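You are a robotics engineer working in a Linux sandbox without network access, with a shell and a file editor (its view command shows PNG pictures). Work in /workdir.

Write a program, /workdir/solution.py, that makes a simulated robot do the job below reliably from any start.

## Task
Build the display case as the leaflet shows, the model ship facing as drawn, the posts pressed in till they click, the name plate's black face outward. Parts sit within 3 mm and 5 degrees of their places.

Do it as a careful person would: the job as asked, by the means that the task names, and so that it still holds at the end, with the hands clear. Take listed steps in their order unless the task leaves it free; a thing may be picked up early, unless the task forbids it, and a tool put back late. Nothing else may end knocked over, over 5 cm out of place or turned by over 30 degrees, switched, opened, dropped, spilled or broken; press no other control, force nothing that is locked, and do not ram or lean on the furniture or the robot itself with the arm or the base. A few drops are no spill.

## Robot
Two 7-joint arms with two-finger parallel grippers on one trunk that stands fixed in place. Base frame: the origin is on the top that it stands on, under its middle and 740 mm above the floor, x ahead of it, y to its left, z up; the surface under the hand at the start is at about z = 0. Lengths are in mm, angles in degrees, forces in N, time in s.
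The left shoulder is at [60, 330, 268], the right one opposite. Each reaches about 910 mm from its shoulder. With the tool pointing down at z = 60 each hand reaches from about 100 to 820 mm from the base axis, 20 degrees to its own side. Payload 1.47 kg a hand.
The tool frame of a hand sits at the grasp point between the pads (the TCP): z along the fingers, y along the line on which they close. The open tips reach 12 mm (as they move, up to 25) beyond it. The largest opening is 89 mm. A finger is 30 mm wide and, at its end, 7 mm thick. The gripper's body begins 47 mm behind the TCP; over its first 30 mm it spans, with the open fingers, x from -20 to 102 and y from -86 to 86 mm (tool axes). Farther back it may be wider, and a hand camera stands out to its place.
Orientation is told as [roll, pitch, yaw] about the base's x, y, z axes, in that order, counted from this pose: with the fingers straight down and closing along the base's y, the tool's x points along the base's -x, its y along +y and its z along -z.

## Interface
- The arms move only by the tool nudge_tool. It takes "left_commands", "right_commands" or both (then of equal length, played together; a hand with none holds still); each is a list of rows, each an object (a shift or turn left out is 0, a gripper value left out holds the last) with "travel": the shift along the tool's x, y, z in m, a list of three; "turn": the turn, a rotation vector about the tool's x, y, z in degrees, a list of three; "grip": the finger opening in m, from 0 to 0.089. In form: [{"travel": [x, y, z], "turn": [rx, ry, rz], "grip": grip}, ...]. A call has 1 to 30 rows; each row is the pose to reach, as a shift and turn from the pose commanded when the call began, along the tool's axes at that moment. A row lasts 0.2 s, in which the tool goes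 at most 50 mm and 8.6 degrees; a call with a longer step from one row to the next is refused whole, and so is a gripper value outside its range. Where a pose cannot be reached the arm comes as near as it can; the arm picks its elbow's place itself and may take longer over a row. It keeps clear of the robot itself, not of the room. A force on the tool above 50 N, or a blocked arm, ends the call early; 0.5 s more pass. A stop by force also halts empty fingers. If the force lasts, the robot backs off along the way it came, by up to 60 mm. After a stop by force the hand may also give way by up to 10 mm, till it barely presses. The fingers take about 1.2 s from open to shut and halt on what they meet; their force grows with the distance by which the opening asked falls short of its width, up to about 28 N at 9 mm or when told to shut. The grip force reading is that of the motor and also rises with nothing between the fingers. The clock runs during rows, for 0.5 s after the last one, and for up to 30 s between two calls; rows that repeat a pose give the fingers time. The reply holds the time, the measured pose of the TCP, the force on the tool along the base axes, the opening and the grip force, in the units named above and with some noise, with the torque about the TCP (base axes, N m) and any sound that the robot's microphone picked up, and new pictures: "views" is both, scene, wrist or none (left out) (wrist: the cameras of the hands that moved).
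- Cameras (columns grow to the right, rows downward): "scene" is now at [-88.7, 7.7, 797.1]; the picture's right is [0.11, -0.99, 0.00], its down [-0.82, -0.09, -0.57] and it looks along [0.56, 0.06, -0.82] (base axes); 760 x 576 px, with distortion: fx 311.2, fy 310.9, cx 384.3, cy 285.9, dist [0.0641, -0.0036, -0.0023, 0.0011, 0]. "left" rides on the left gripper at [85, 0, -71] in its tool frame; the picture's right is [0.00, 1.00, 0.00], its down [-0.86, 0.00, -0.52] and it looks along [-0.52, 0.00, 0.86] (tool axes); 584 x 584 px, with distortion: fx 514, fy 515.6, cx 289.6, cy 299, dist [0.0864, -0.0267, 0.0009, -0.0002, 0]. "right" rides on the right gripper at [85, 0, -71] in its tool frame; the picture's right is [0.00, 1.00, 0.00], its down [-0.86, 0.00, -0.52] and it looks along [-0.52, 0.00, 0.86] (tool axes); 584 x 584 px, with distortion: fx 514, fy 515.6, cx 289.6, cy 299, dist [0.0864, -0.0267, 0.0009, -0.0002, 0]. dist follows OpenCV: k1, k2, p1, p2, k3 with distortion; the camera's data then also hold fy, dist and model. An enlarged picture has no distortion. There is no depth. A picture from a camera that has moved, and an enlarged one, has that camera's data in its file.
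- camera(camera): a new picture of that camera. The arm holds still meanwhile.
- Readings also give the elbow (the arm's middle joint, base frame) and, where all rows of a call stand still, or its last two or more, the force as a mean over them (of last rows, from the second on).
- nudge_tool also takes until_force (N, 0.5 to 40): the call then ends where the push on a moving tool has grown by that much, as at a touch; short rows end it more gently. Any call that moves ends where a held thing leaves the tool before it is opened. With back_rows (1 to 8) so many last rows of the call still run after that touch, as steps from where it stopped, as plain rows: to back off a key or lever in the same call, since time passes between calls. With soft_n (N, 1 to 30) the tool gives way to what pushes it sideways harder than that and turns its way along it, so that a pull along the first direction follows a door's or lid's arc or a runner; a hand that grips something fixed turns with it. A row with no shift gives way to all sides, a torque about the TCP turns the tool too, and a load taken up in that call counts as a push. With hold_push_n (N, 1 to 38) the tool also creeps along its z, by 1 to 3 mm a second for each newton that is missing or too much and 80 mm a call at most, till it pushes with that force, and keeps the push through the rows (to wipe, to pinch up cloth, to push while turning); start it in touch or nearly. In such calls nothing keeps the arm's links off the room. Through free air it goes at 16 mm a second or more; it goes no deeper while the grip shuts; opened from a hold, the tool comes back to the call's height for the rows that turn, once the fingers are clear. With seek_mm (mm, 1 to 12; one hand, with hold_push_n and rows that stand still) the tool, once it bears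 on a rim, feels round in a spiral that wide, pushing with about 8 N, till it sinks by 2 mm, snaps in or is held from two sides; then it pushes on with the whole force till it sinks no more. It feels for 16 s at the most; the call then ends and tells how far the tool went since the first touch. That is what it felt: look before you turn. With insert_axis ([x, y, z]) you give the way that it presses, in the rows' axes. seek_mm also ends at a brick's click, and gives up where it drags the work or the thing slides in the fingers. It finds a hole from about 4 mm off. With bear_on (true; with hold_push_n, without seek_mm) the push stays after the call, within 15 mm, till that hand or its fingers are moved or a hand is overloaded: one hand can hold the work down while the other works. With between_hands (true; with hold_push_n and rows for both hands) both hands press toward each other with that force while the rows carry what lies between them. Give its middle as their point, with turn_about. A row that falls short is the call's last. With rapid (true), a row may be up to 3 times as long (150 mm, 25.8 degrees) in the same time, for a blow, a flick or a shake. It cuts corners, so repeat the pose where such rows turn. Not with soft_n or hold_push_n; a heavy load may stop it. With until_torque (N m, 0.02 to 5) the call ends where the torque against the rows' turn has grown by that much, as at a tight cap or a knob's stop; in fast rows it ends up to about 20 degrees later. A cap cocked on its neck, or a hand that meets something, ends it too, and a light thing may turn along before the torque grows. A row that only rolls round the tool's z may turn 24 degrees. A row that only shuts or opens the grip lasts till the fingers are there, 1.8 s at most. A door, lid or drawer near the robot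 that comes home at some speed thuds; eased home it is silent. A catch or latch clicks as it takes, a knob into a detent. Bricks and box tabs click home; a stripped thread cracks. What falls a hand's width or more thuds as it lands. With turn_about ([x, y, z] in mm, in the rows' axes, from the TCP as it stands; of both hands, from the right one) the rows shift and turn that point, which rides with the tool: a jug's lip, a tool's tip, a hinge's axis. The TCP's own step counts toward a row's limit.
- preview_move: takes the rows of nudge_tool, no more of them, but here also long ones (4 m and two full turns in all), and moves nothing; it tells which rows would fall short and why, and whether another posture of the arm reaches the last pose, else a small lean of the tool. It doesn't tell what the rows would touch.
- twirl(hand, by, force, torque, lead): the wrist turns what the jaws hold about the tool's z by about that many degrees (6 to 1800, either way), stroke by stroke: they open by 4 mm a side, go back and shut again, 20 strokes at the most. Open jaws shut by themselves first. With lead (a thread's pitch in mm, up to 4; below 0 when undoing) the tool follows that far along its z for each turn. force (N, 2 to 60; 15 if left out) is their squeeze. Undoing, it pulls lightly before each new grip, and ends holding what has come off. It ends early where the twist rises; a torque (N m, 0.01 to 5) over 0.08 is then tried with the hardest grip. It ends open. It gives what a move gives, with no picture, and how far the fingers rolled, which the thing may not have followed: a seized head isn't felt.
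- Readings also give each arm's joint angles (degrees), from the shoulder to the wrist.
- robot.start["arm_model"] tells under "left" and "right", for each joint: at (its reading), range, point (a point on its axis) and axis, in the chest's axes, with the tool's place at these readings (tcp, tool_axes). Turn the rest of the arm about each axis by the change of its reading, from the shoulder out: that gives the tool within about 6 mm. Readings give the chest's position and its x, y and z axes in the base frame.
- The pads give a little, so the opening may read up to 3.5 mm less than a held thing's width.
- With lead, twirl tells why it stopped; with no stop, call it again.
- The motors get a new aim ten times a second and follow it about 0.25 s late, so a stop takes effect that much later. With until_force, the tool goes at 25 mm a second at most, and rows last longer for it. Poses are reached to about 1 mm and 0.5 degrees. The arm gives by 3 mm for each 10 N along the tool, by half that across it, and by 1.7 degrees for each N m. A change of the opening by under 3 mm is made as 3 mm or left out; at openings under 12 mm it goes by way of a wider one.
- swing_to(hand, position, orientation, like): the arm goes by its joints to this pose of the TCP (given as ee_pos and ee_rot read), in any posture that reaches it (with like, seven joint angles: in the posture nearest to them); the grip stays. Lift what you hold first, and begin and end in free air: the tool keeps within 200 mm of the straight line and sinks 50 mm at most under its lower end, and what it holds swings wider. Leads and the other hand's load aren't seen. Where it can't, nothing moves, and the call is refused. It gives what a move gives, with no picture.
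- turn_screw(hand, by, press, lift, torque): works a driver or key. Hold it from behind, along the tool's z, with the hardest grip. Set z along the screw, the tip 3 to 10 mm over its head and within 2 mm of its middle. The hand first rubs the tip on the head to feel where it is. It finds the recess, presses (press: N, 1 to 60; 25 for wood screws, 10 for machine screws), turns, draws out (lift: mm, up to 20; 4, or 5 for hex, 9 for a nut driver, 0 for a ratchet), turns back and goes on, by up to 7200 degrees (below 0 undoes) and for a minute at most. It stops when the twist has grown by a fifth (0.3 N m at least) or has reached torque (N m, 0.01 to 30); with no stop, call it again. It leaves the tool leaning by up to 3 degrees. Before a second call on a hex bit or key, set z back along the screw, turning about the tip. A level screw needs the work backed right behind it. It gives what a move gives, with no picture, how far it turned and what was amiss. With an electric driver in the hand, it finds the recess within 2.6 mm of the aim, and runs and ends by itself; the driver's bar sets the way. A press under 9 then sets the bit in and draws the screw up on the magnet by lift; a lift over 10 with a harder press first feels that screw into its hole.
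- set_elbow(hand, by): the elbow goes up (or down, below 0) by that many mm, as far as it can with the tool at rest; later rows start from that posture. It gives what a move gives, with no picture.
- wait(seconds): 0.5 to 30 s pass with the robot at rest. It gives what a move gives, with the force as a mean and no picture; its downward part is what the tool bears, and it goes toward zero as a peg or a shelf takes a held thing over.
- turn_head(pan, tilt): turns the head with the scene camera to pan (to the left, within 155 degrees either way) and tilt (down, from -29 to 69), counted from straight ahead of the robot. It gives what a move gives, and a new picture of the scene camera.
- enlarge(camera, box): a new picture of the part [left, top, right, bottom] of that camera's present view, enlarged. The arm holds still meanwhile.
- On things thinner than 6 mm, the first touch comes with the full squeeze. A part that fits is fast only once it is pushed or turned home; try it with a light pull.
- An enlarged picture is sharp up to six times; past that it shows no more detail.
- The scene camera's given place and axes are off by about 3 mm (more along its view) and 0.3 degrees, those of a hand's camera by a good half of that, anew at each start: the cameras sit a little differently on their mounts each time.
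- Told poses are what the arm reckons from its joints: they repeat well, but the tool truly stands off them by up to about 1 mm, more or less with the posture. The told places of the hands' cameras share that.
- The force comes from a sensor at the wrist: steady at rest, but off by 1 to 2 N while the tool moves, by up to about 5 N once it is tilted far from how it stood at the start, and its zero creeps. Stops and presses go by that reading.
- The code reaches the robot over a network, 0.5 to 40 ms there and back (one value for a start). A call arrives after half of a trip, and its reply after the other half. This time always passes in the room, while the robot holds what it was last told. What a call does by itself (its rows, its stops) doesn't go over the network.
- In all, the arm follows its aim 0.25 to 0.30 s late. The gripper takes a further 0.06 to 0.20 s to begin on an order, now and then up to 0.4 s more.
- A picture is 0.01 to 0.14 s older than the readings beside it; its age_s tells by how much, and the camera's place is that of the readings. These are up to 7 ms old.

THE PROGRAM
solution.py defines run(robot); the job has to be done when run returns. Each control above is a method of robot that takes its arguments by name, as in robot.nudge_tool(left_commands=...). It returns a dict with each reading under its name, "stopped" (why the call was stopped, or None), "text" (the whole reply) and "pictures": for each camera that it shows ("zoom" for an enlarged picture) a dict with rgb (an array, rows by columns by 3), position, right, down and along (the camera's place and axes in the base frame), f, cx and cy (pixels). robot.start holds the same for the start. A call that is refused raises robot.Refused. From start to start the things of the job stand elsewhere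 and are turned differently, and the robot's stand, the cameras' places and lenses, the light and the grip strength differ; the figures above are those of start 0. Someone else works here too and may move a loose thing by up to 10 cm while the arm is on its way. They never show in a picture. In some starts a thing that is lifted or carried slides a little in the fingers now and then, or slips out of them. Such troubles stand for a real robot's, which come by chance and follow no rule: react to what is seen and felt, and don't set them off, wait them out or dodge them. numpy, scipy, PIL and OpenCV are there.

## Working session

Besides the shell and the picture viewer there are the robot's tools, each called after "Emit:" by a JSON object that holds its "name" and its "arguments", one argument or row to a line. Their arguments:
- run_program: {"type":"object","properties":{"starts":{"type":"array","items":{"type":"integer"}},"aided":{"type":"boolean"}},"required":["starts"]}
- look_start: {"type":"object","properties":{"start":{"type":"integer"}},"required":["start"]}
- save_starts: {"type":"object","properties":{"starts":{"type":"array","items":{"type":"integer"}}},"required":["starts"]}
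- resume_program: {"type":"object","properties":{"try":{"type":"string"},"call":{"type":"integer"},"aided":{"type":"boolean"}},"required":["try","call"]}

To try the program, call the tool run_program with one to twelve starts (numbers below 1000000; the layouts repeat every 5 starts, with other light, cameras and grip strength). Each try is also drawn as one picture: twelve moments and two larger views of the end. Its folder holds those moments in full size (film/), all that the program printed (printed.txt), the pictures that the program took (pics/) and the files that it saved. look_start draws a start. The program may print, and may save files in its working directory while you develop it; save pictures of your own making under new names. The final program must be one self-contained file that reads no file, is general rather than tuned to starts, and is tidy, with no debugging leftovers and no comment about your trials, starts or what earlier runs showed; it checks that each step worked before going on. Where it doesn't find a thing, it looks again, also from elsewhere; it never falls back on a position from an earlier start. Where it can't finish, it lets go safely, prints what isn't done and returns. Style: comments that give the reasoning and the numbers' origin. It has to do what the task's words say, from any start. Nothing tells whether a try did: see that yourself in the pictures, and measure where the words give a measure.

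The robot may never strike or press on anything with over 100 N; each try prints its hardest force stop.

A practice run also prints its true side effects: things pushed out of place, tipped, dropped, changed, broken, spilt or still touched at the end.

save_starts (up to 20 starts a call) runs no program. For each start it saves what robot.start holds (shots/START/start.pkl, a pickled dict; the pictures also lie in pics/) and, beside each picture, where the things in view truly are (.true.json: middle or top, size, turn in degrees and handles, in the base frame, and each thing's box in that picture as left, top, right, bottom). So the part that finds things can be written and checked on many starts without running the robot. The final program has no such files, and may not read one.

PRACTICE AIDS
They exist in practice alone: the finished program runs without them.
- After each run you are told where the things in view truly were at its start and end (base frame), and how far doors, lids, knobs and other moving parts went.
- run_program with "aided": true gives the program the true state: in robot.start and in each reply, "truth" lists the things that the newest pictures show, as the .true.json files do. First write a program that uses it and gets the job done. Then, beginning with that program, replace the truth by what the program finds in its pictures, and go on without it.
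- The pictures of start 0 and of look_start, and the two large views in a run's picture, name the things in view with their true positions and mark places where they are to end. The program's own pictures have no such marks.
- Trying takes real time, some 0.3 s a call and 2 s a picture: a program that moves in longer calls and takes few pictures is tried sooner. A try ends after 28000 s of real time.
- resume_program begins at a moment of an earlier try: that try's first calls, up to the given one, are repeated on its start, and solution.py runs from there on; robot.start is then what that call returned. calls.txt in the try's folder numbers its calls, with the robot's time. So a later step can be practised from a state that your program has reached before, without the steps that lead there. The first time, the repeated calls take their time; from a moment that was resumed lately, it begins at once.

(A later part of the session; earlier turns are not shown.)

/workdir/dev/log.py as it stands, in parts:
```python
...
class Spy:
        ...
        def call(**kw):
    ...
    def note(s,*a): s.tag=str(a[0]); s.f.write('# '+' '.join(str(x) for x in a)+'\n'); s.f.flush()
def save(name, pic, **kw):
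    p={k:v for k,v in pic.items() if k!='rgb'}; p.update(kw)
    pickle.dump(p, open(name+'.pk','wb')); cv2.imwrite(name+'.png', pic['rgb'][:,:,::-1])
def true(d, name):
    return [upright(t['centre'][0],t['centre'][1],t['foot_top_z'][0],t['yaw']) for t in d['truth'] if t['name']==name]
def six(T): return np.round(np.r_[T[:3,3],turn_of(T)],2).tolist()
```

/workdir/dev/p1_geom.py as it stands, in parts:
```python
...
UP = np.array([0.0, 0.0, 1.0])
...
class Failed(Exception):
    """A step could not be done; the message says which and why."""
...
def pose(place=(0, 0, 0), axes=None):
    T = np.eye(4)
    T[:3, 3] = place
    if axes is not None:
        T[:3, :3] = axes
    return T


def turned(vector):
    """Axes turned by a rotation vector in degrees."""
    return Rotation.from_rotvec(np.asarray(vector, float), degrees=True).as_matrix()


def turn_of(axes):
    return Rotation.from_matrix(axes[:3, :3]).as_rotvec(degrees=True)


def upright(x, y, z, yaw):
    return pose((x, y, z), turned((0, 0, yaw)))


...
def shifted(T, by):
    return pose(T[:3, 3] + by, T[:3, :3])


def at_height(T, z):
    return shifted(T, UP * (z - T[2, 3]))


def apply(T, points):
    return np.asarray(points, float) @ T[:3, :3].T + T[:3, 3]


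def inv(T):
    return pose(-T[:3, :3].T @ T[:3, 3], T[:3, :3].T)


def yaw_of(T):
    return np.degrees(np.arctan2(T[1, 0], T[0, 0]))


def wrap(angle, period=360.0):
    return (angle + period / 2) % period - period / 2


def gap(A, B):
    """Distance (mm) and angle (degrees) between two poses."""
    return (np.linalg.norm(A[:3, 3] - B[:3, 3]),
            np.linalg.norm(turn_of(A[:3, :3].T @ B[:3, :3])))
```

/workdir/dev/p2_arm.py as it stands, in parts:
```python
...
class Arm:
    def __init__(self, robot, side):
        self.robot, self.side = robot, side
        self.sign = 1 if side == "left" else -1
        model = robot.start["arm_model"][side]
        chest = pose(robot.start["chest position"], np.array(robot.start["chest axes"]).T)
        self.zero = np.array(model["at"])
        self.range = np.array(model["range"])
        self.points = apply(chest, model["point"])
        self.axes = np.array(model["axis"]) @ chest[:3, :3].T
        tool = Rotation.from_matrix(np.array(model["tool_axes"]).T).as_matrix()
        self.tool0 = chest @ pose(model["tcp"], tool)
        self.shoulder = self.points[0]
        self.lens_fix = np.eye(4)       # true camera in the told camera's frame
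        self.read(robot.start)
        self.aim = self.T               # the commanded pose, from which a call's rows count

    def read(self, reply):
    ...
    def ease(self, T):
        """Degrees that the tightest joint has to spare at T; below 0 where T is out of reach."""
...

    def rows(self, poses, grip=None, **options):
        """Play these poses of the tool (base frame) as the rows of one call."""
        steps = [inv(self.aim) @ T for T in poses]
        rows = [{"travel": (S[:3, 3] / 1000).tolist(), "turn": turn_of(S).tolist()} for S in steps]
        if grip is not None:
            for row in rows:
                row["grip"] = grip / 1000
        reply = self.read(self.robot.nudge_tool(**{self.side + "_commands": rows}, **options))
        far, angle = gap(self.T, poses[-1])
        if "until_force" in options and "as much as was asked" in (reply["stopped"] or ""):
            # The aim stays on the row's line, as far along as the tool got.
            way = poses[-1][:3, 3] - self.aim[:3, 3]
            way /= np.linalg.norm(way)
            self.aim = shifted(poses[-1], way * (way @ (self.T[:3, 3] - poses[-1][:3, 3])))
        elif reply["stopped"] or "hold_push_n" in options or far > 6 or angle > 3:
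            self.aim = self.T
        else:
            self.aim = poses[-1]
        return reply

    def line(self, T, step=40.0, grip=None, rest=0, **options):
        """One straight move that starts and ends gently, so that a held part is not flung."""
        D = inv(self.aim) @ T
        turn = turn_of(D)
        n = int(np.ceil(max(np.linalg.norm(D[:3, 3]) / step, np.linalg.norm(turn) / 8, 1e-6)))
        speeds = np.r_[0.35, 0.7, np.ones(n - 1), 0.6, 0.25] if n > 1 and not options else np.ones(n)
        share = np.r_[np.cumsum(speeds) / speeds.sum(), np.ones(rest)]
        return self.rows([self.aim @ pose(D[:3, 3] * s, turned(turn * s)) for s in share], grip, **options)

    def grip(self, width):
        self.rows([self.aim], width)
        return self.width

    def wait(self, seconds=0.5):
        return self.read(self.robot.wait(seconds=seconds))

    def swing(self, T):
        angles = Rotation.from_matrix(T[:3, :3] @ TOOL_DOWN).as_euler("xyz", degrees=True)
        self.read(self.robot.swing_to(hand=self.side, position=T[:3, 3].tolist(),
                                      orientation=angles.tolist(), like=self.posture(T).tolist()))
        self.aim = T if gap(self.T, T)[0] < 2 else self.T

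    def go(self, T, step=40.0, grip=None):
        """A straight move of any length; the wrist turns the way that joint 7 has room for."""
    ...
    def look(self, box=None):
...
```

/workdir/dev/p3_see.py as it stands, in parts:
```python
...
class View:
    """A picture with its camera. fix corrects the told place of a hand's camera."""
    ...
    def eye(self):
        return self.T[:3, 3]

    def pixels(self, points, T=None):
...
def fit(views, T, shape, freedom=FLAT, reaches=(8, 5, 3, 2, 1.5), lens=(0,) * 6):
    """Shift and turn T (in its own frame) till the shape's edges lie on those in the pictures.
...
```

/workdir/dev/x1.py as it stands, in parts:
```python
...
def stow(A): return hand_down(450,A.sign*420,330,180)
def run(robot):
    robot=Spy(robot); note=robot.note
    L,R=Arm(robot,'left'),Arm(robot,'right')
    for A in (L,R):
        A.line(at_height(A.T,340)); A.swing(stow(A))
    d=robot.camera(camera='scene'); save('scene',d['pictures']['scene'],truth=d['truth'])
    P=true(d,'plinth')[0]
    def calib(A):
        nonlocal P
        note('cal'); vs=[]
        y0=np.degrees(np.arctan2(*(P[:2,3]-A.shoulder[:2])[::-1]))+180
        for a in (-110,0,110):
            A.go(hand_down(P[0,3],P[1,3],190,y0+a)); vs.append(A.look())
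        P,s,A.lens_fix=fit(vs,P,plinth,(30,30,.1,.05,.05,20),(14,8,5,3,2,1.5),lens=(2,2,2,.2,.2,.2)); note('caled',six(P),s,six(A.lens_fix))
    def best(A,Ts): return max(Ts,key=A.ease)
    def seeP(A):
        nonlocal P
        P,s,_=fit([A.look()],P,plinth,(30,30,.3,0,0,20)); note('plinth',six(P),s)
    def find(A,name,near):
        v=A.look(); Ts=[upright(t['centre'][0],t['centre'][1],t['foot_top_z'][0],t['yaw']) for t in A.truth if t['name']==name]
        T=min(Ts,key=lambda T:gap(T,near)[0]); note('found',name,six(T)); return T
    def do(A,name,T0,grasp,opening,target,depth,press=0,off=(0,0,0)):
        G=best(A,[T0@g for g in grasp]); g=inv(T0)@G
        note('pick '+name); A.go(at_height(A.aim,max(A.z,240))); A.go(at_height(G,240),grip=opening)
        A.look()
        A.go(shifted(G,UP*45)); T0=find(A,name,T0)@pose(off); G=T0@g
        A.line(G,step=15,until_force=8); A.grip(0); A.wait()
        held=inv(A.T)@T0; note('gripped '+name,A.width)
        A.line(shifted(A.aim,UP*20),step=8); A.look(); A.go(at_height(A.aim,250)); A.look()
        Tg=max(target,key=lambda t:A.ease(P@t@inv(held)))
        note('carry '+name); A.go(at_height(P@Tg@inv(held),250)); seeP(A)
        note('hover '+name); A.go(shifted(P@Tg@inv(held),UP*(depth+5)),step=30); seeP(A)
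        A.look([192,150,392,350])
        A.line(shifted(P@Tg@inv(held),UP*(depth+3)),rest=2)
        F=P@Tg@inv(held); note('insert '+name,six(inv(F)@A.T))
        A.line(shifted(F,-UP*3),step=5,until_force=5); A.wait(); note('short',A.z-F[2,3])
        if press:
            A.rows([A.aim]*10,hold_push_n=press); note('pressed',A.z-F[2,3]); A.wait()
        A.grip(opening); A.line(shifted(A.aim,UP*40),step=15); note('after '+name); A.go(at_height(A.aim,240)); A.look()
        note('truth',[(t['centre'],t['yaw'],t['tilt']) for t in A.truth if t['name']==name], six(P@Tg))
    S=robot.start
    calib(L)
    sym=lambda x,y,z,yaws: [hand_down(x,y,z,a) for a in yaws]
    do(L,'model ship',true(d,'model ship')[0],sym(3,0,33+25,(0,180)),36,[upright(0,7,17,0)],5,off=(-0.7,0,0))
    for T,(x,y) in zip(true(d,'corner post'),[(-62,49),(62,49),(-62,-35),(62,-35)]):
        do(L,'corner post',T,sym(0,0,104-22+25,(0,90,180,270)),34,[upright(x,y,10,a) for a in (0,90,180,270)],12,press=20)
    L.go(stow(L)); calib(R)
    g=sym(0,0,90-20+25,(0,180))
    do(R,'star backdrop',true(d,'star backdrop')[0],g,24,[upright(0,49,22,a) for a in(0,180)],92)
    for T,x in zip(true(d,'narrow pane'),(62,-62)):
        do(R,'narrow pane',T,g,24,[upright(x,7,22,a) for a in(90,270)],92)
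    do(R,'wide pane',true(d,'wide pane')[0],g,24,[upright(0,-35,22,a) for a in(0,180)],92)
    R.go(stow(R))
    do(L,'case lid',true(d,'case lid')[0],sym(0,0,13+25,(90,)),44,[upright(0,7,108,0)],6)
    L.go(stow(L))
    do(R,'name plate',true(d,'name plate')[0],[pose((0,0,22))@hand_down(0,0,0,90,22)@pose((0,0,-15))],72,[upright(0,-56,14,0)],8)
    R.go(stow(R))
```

View /tmp/a.png

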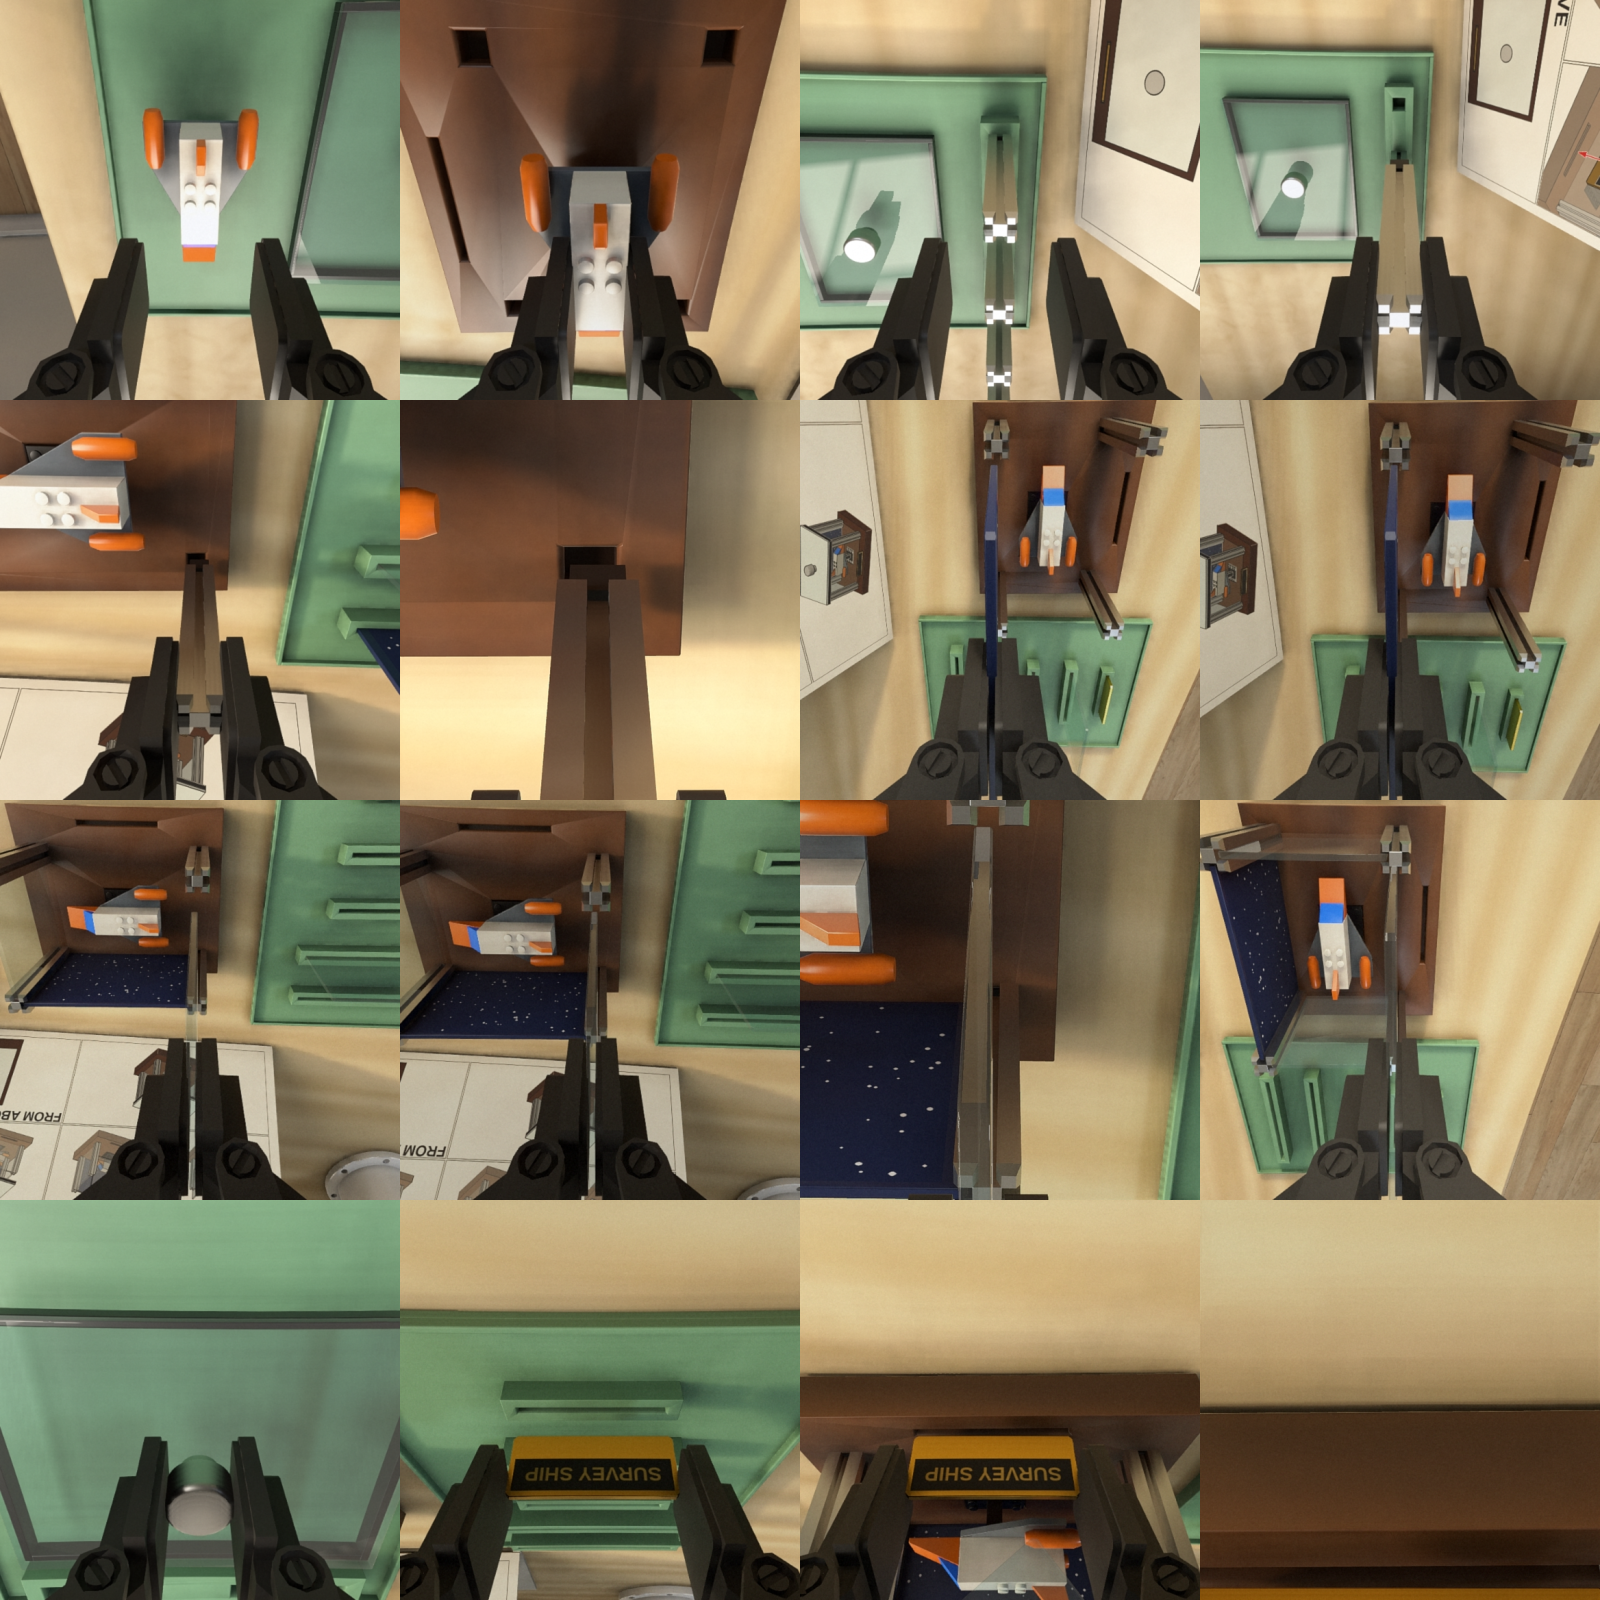

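```bash
cd /workdir; python3 - <<'EOF'
s=open('dev/p2_arm.py').read()
a=s.index('    def rows(self'); b=s.index('    def line(self')
s=s[:a]+'''    def rows(self, poses, grip=None, **options):
        """Play these poses of the tool (base frame) as the rows of one call."""
        steps = [inv(self.aim) @ T for T in poses]
        rows = [{"travel": (S[:3, 3] / 1000).tolist(), "turn": turn_of(S).tolist()} for S in steps]
        if grip is not None:
            for row in rows:
                row["grip"] = grip / 1000
        reply = self.read(self.robot.nudge_tool(**{self.side + "_commands": rows}, **options))
        self.follow_aim(poses[-1], reply["stopped"], "hold_push_n" in options)
        return reply

    def forget_aim(self):
        self.aim, self.doubt = self.T, np.diag([1.0] * 3 + [0.2] * 3) ** 2

    def follow_aim(self, asked, stopped, pushed):
        """Keep track of the commanded pose, from which rows count but which no reading tells.

        The tool stands up to 0.5 mm and 0.25 degrees off it, and 0.25 degrees make 1.3 mm on a
        way of 300 mm. So a Kalman filter averages the readings after moves through free air."""
        way = asked[:3, 3] - self.aim[:3, 3]
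        length = np.linalg.norm(way)
        far, angle = gap(self.T, asked)
        touched = stopped and "on the row's line" in stopped and length > 0
        if not touched and not pushed and (stopped or far > 8 or angle > 3):
            return self.forget_aim()
        lever = np.eye(6)
        lever[:3, 3:] = np.radians(np.cross(np.eye(3), way)).T
        self.doubt = lever @ self.doubt @ lever.T + np.diag([0.03] * 3 + [0.004] * 3) ** 2
        self.aim = asked
        miss = np.r_[self.T[:3, 3] - asked[:3, 3], turn_of(self.T[:3, :3] @ asked[:3, :3].T)]
        if pushed:
            self.aim = shifted(asked, miss[:3])
            self.doubt[:3, :3] += np.eye(3) * 3.0 ** 2
        elif touched:
            self.aim = shifted(asked, way * (way @ miss[:3]) / length ** 2)
            self.doubt[:3, :3] += np.outer(way, way) / length ** 2
        elif length > 3 and np.linalg.norm(self.force) < 2.0:
            gain = self.doubt @ np.linalg.inv(self.doubt + np.diag([0.35] * 3 + [0.35] * 3) ** 2)
            fix = gain @ miss
            self.aim = pose(asked[:3, 3] + fix[:3], turned(fix[3:]) @ asked[:3, :3])
            self.doubt = self.doubt - gain @ self.doubt

'''+s[b:]
s=s.replace("        self.aim = T if gap(self.T, T)[0] < 2 else self.T\n","        self.forget_aim()\n")
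s=s.replace("        self.aim = self.T               # the commanded pose, from which a call's rows count\n","        self.forget_aim()\n")
open('dev/p2_arm.py','w').write(s)
s=open('dev/x1.py').read()
a=s.index("    def seeP(A)"); b=s.index("    S=robot.start")
s=s[:a]+'''    def seeP(A):
        nonlocal P
        v=A.look(); t=true({'truth':A.truth},'plinth')
        if t and gap(t[0],P)[0]>4: note('MOVED plinth',six(P),six(t[0])); P=t[0]
        P,s,_=fit([v],at_height(P,0),plinth,(30,30,0,0,0,20))
    def tr(A,name,near):
        ts=[t for t in A.truth if t['name']==name]
        return min(ts,key=lambda t:np.linalg.norm(np.array(t['centre'])-near)) if ts else None
    def find(A,name,near):
        v=A.look(); t=tr(A,name,near[:3,3])
        if t is None:
            A.truth=robot.camera(camera='scene')['truth']; t=tr(A,name,near[:3,3])
        T=upright(t['centre'][0],t['centre'][1],t['foot_top_z'][0],t['yaw'])
        if gap(T,near)[0]>3: note('MOVED',name,six(near),t)
        return T
    def inhand(A,name,g0=None):
        t=tr(A,name,A.T[:3,3])
        if t is None: note('UNSEEN',name,A.width); return g0
        g=np.r_[apply(inv(A.T),t['centre']),wrap(t['yaw']-yaw_of(A.T)),t['tilt']]
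        if g0 is not None and (np.abs(g-g0)>1.7).any(): note('SLID',name,np.round(g-g0,1),t,A.width)
        return g
    def do(A,name,T0,grasp,opening,target,depth,press=0,off=(0,0,0)):
        if A is None: A=max((L,R),key=lambda A:min(max(A.ease(T0@g) for g in grasp),max(A.ease(at_height(P@t@g,240)) for g in grasp for t in target))+(20 if A is cur[0] else 0))
        if A is not cur[0]:
            cur[0].go(stow(cur[0])); cur[0]=A
            if not hasattr(A,'done'): calib(A); A.done=1
        G=best(A,[T0@g for g in grasp]); g=inv(T0)@G
        note('pick '+name); A.go(at_height(A.aim,max(A.z,240))); A.grip(opening); A.swing(at_height(G,240))
        T0=find(A,name,T0); G=T0@g
        for i in range(3):
            A.go(shifted(G,UP*45)); T1=find(A,name,T0); ok=gap(T0,T1)[0]<3; T0=T1; G=T0@g
            if ok: break
            A.go(shifted(A.aim,UP*60))
        T0=T0@pose(off); G=T0@g
        A.line(G,step=15,until_force=8); A.grip(0)
        held=inv(A.T)@T0; note('gripped '+name,A.width,six(inv(G)@A.T))
        A.look(); g0=inhand(A,name)
        A.line(shifted(A.aim,UP*20),step=8); A.go(at_height(A.aim,250)); A.look(); g0=inhand(A,name,g0)
        Tg=max(target,key=lambda t:A.ease(P@t@inv(held)))
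        note('carry '+name); A.go(at_height(P@Tg@inv(held),255)); seeP(A); g0=inhand(A,name,g0)
        if A.width<1.5:
            note('DROPPED',name); A.wait(2); save('drop',robot.camera(camera='scene')['pictures']['scene']); A.grip(89); A.go(stow(A)); d=robot.camera(camera='scene'); save('drop2',d['pictures']['scene'],truth=d['truth']); note('lies',[t for t in d['truth'] if t['name']==name]); raise Failed('drop')
        note('hover '+name); A.go(shifted(P@Tg@inv(held),UP*(depth+5)),step=30)
        if name!='name plate': seeP(A); g0=inhand(A,name,g0)
        if 'pane' in name:
            c=apply(A.T@held,(0,0,45)); uv=View(robot.start['pictures']['scene']).pixels(c); box=[int(x) for x in (uv[0]-63,uv[1]-48,uv[0]+63,uv[1]+48)]
            save('side%03d'%robot.n,robot.enlarge(camera='scene',box=box)['pictures']['zoom'],T=A.T,held=held)
        F=P@Tg@inv(held)
        A.line(shifted(F,UP*(depth+2)),rest=1)
        note('insert '+name,six(inv(shifted(F,UP*(depth+2)))@A.T))
        for f in (5,8,12):
            A.line(shifted(F,-UP*3),step=5,until_force=f); note('short',round(A.z-F[2,3],1))
            if A.z-F[2,3]<2: break
        else:
            A.rows([A.aim]*5,hold_push_n=10,seek_mm=4,insert_axis=(A.aim[:3,:3].T@-UP).tolist()); note('SEEK',A.z-F[2,3])
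            A.look(); g0=inhand(A,name,g0)
            if A.z-F[2,3]<depth-3: A.line(at_height(A.aim,F[2,3]-3),step=5,until_force=10); note('short',round(A.z-F[2,3],1))
            if A.z-F[2,3]>4: raise Failed('jam')
        if press:
            for f in (10,14,18,24):
                if 'snap' in A.reply['text']: break
                A.rows([A.aim]*4,hold_push_n=f); note('pressed',f,round(A.z-F[2,3],1))
        A.grip(opening); A.line(shifted(A.aim,UP*40),step=15); note('after '+name); A.go(at_height(A.aim,240)); A.look()
        t=tr(A,name,(P@Tg)[:3,3]); note('truth',t and (np.round(apply(inv(P@Tg),t['centre']),1),t['yaw'],t['tilt']))
    cur=[L]; L.done=1
'''+s[b:]
s=s.replace("do(L,","do(None,").replace("do(R,","do(None,").replace("    L.go(stow(L)); calib(R)\n","").replace("    R.go(stow(R))\n    do","    do").replace("    L.go(stow(L))\n","").replace("    R.go(stow(R))\n","    cur[0].go(stow(cur[0]))\n")
s=s.replace("        note('cal'); vs=[]\n","        note('cal'); vs=[]; t=true(robot.camera(camera='scene'),'plinth'); P=t[0] if t else P\n")
s=s.replace("        P,s,A.lens_fix=fit(","        t=true({'truth':A.truth},'plinth')[0]\n        if gap(t,P)[0]>4: note('MOVED plinth in cal',six(P),six(t)); return calib(A)\n        P,s,A.lens_fix=fit(")
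s=s.replace("def run(robot):\n","def run(robot):\n    try: job(robot)\n    except Failed as e: print(e)\ndef job(robot):\n")
open('dev/x1.py','w').write(s)
EOF
cat dev/p1_geom.py dev/p2_arm.py dev/p3_see.py dev/log.py dev/x1.py > solution.py
```

```text
(no output)
```

Emit:
{"name": "run_program", "arguments": {
  "starts": [1,2,3,4],
  "aided": true
}}

```text
start 1: the program ran to its end; ended at 449 s after 347 calls; force stops 0; side effects: none; picture: runs/010_start1/film.png
truly, at the start (base frame, mm): plinth middle [480.0, 190.0, 11.0], turned 42.0 degrees; star backdrop middle [194.0, 50.0, 53.0], turned 56.0 degrees; wide pane middle [230.0, 26.0, 53.0], turned 56.0 degrees; narrow pane middle [265.0, 2.0, 53.0], turned 56.0 degrees; narrow pane middle [301.0, -22.0, 53.0], turned 56.0 degrees; name plate middle [337.0, -46.0, 20.0], turned 56.0 degrees; model ship middle [699.0, 301.0, 35.0], turned 48.0 degrees; case lid middle [619.0, 373.0, 20.0], turned 48.0 degrees; corner post middle [499.0, 384.0, 60.0], turned 48.0 degrees; corner post middle [531.0, 420.0, 60.0], turned 48.0 degrees; corner post middle [564.0, 456.0, 60.0], turned 48.0 degrees; corner post middle [596.0, 491.0, 60.0], turned 48.0 degrees; display case leaflet middle [322.0, 489.0, 133.0], turned 55.0 degrees; pane tray middle [265.0, 2.0, 11.0], turned 56.0 degrees; post tray middle [631.0, 362.0, 10.0], turned 48.0 degrees
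truly, at the end (base frame, mm): plinth middle [471.0, 198.0, 11.0], turned 42.0 degrees; star backdrop middle [438.0, 233.0, 67.0], turned 42.0 degrees; wide pane middle [495.0, 171.0, 67.0], turned 42.0 degrees; narrow pane middle [512.0, 244.0, 67.0], turned -48.0 degrees; narrow pane middle [421.0, 161.0, 67.0], turned -48.0 degrees; name plate middle [518.0, 146.0, 12.0], turned 42.0 degrees; model ship middle [467.0, 204.0, 46.0], turned 42.0 degrees; case lid middle [510.0, 156.0, 75.0], turned 42.0 degrees; corner post middle [392.0, 192.0, 62.0], turned -48.0 degrees; corner post middle [484.0, 276.0, 62.0], turned -48.0 degrees; corner post middle [449.0, 130.0, 62.0], turned 42.0 degrees; corner post middle [540.0, 214.0, 62.0], turned -47.0 degrees; display case leaflet middle [322.0, 489.0, 133.0], turned 55.0 degrees; post tray middle [630.0, 363.0, 10.0], turned 48.0 degrees

start 2: the program crashed; ended at 134 s after 90 calls; force stops 0; side effects: none; picture: runs/010_start2/film.png
truly, at the start (base frame, mm): plinth middle [447.0, 121.0, 11.0], turned 74.0 degrees; star backdrop middle [350.0, -102.0, 53.0], turned 91.0 degrees; wide pane middle [393.0, -102.0, 53.0], turned 91.0 degrees; narrow pane middle [436.0, -101.0, 53.0], turned 91.0 degrees; narrow pane middle [479.0, -101.0, 53.0], turned 91.0 degrees; name plate middle [522.0, -100.0, 20.0], turned 91.0 degrees; model ship middle [526.0, 363.0, 35.0], turned 89.0 degrees; case lid middle [418.0, 363.0, 20.0], turned 89.0 degrees; corner post middle [322.0, 340.0, 60.0], turned 89.0 degrees; corner post middle [323.0, 388.0, 60.0], turned 89.0 degrees; corner post middle [323.0, 435.0, 60.0], turned 89.0 degrees; post tray middle [434.0, 362.0, 10.0], turned 89.0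 degrees; pane tray middle [435.0, -101.0, 11.0], turned 91.0 degrees; display case leaflet middle [165.0, -9.0, 133.0], turned 90.0 degrees
truly, at the end (base frame, mm): plinth middle [447.0, 121.0, 11.0], turned 74.0 degrees; star backdrop middle [350.0, -102.0, 53.0], turned 91.0 degrees; wide pane middle [393.0, -102.0, 53.0], turned 91.0 degrees; narrow pane middle [436.0, -101.0, 53.0], turned 91.0 degrees; narrow pane middle [479.0, -101.0, 53.0], turned 91.0 degrees; name plate middle [522.0, -100.0, 20.0], turned 91.0 degrees; model ship middle [441.0, 124.0, 46.0], turned 74.0 degrees; case lid middle [418.0, 363.0, 20.0], turned 89.0 degrees; corner post middle [383.0, 75.0, 62.0], turned -106.0 degrees; corner post middle [322.0, 340.0, 60.0], turned 89.0 degrees; corner post middle [323.0, 388.0, 60.0], turned 89.0 degrees; corner post middle [323.0, 436.0, 60.0], turned 89.0 degrees; display case leaflet middle [172.0, -9.0, 133.0], turned 91.0 degrees; pane tray middle [435.0, -101.0, 11.0], turned 91.0 degrees; post tray middle [434.0, 362.0, 10.0], turned 89.0 degrees
Traceback (most recent call last):
  File "solution.py", line 444, in run
    try: job(robot)
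         ~~~^^^^^^^
  File "solution.py", line 533, in job
    do(None,'corner post',T,sym(0,0,104-22+25,(0,90,180,270)),34,[upright(x,y,10,a) for a in (0,90,180,270)],12,press=20)
    ~~^^^^^^^^^^^^^^^^^^^^^^^^^^^^^^^^^^^^^^^^^^^^^^^^^^^^^^^^^^^^^^^^^^^^^^^^^^^^^^^^^^^^^^^^^^^^^^^^^^^^^^^^^^^^^^^^^^^
  File "solution.py", line 490, in do
    note('pick '+name); A.go(at_height(A.aim,max(A.z,240))); A.grip(opening); A.swing(at_height(G,240))
                                                                              ~~~~~~~^^^^^^^^^^^^^^^^^^
  File "solution.py", line 216, in swing
    orientation=angles.tolist(), like=self.posture(T).tolist()))
                                      ^^^^^^^^^^^^^^^^^^^^^^
AttributeError: 'NoneType' object has no attribute 'tolist'

start 3: the program crashed; ended at 224 s after 158 calls; force stops 0; side effects: none; picture: runs/010_start3/film.png
truly, at the start (base frame, mm): plinth middle [408.0, 36.0, 11.0], turned 96.0 degrees; star backdrop middle [361.0, -203.0, 53.0], turned 88.0 degrees; wide pane middle [404.0, -205.0, 53.0], turned 88.0 degrees; narrow pane middle [447.0, -207.0, 53.0], turned 88.0 degrees; narrow pane middle [490.0, -209.0, 53.0], turned 88.0 degrees; name plate middle [533.0, -210.0, 20.0], turned 88.0 degrees; model ship middle [546.0, 263.0, 35.0], turned 89.0 degrees; case lid middle [438.0, 263.0, 20.0], turned 89.0 degrees; corner post middle [341.0, 192.0, 60.0], turned 89.0 degrees; corner post middle [341.0, 240.0, 60.0], turned 89.0 degrees; corner post middle [342.0, 288.0, 60.0], turned 89.0 degrees; corner post middle [342.0, 336.0, 60.0], turned 89.0 degrees; post tray middle [454.0, 263.0, 10.0], turned 89.0 degrees; pane tray middle [446.0, -207.0, 11.0], turned 88.0 degrees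; display case leaflet middle [178.0, 38.0, 133.0], turned 95.0 degrees
truly, at the end (base frame, mm): plinth middle [409.0, 35.0, 11.0], turned 97.0 degrees; star backdrop middle [361.0, -203.0, 53.0], turned 88.0 degrees; wide pane middle [404.0, -205.0, 53.0], turned 88.0 degrees; narrow pane middle [447.0, -207.0, 53.0], turned 88.0 degrees; narrow pane middle [490.0, -209.0, 53.0], turned 88.0 degrees; name plate middle [533.0, -210.0, 20.0], turned 88.0 degrees; model ship middle [402.0, 35.0, 46.0], turned 97.0 degrees; case lid middle [438.0, 263.0, 20.0], turned 89.0 degrees; corner post middle [368.0, -32.0, 62.0], turned -174.0 degrees; corner post middle [353.0, 91.0, 62.0], turned -84.0 degrees; corner post middle [451.0, -22.0, 62.0], turned -83.0 degrees; corner post middle [342.0, 336.0, 60.0], turned 89.0 degrees; pane tray middle [446.0, -207.0, 11.0], turned 88.0 degrees; display case leaflet middle [188.0, 42.0, 133.0], turned 92.0 degrees; post tray middle [454.0, 263.0, 10.0], turned 89.0 degrees
Traceback (most recent call last):
  File "solution.py", line 444, in run
    try: job(robot)
         ~~~^^^^^^^
  File "solution.py", line 533, in job
    do(None,'corner post',T,sym(0,0,104-22+25,(0,90,180,270)),34,[upright(x,y,10,a) for a in (0,90,180,270)],12,press=20)
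    ~~^^^^^^^^^^^^^^^^^^^^^^^^^^^^^^^^^^^^^^^^^^^^^^^^^^^^^^^^^^^^^^^^^^^^^^^^^^^^^^^^^^^^^^^^^^^^^^^^^^^^^^^^^^^^^^^^^^^
  File "solution.py", line 490, in do
    note('pick '+name); A.go(at_height(A.aim,max(A.z,240))); A.grip(opening); A.swing(at_height(G,240))
                                                                              ~~~~~~~^^^^^^^^^^^^^^^^^^
  File "solution.py", line 216, in swing
    orientation=angles.tolist(), like=self.posture(T).tolist()))
                                      ^^^^^^^^^^^^^^^^^^^^^^
AttributeError: 'NoneType' object has no attribute 'tolist'

start 4: the program crashed; ended at 216 s after 161 calls; force stops 0; side effects: none; picture: runs/010_start4/film.png
truly, at the start (base frame, mm): plinth middle [395.0, -6.0, 11.0], turned 93.0 degrees; star backdrop middle [359.0, -216.0, 53.0], turned 86.0 degrees; wide pane middle [401.0, -219.0, 53.0], turned 86.0 degrees; narrow pane middle [444.0, -222.0, 53.0], turned 86.0 degrees; narrow pane middle [487.0, -225.0, 53.0], turned 86.0 degrees; name plate middle [530.0, -228.0, 20.0], turned 86.0 degrees; model ship middle [520.0, 249.0, 35.0], turned 85.0 degrees; case lid middle [412.0, 257.0, 20.0], turned 85.0 degrees; corner post middle [311.0, 193.0, 60.0], turned 85.0 degrees; corner post middle [315.0, 241.0, 60.0], turned 85.0 degrees; corner post middle [319.0, 289.0, 60.0], turned 85.0 degrees; corner post middle [322.0, 337.0, 60.0], turned 85.0 degrees; post tray middle [428.0, 256.0, 10.0], turned 85.0 degrees; pane tray middle [443.0, -222.0, 11.0], turned 86.0 degrees; display case leaflet middle [164.0, -40.0, 133.0], turned 90.0 degrees
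truly, at the end (base frame, mm): plinth middle [396.0, -6.0, 11.0], turned 93.0 degrees; star backdrop middle [359.0, -216.0, 53.0], turned 86.0 degrees; wide pane middle [401.0, -219.0, 53.0], turned 86.0 degrees; narrow pane middle [444.0, -222.0, 53.0], turned 86.0 degrees; narrow pane middle [487.0, -225.0, 53.0], turned 86.0 degrees; name plate middle [530.0, -228.0, 20.0], turned 86.0 degrees; model ship middle [389.0, -5.0, 46.0], turned 94.0 degrees; case lid middle [412.0, 257.0, 20.0], turned 85.0 degrees; corner post middle [351.0, -71.0, 62.0], turned 4.0 degrees; corner post middle [344.0, 53.0, 62.0], turned 93.0 degrees; corner post middle [435.0, -66.0, 62.0], turned -177.0 degrees; corner post middle [322.0, 337.0, 60.0], turned 85.0 degrees; pane tray middle [443.0, -222.0, 11.0], turned 86.0 degrees; display case leaflet middle [174.0, -44.0, 133.0], turned 93.0 degrees; post tray middle [428.0, 256.0, 10.0], turned 85.0 degrees
Traceback (most recent call last):
  File "solution.py", line 444, in run
    try: job(robot)
         ~~~^^^^^^^
  File "solution.py", line 533, in job
    do(None,'corner post',T,sym(0,0,104-22+25,(0,90,180,270)),34,[upright(x,y,10,a) for a in (0,90,180,270)],12,press=20)
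    ~~^^^^^^^^^^^^^^^^^^^^^^^^^^^^^^^^^^^^^^^^^^^^^^^^^^^^^^^^^^^^^^^^^^^^^^^^^^^^^^^^^^^^^^^^^^^^^^^^^^^^^^^^^^^^^^^^^^^
  File "solution.py", line 490, in do
    note('pick '+name); A.go(at_height(A.aim,max(A.z,240))); A.grip(opening); A.swing(at_height(G,240))
                                                                              ~~~~~~~^^^^^^^^^^^^^^^^^^
  File "solution.py", line 216, in swing
    orientation=angles.tolist(), like=self.posture(T).tolist()))
                                      ^^^^^^^^^^^^^^^^^^^^^^
AttributeError: 'NoneType' object has no attribute 'tolist'
```

```bash
cd /workdir; for d in runs/010_*; do echo == $d; dev/lg $d '^# [A-Z]|^# lies|stopped|left the|seek_mm' 330; dev/lg $d '^# (short|pressed)|snap' | sed -E 's/^# //; s/^[0-9].*snap.*/SNAP/' | tr '\n' ';' | sed 's/short /s/g; s/pressed /p/g'; echo; done
```

```text
== runs/010_start1
s-1.2;s1.3;p10 1.1;p14 0.6;SNAP;p18 -2.1;s1.0;p10 0.8;SNAP;p14 -0.6;s1.0;p10 0.8;p14 0.7;SNAP;p18 -0.9;s1.2;p10 0.7;SNAP;p14 -0.4;s91.9;s-0.2;s-0.1;s-0.2;s0.1;s-1.1;s-3.0;
== runs/010_start2
# SLID model ship [0.4 0.6 0.6 0.  3. ] {'name': 'model ship','centre': [526.0,364.0,221.0],'size': [78.0,48.0,60.0],'yaw': 89.0,'tilt': 3,'foot_top_z': [189.0,252.0]} 16.0
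s0.9;s1.0;p10 0.6;p14 0.3;SNAP;p18 -2.2;
== runs/010_start3
s3.0;s-0.8;s10.4;s1.0;p10 0.8;p14 1.0;SNAP;p18 -0.3;s1.1;p10 1.1;p14 0.8;SNAP;p18 -0.5;s1.1;p10 1.1;p14 0.7;SNAP;p18 -0.3;
== runs/010_start4
# MOVED model ship [520.0,249.0,5.0,0.0,0.0,85.0] {'name': 'model ship','centre': [520.0,219.0,35.0],'size': [78.0,48.0,60.0],'yaw': 84.0,'tilt': 0,'foot_top_z': [5.0,65.0]}
s3.3;s3.2;s-0.9;s9.8;s1.2;p10 0.8;p14 0.5;SNAP;p18 -1.3;s1.1;p10 0.7;p14 0.6;SNAP;p18 -2.4;s1.3;p10 1.1;p14 0.7;SNAP;p18 -0.8;
```

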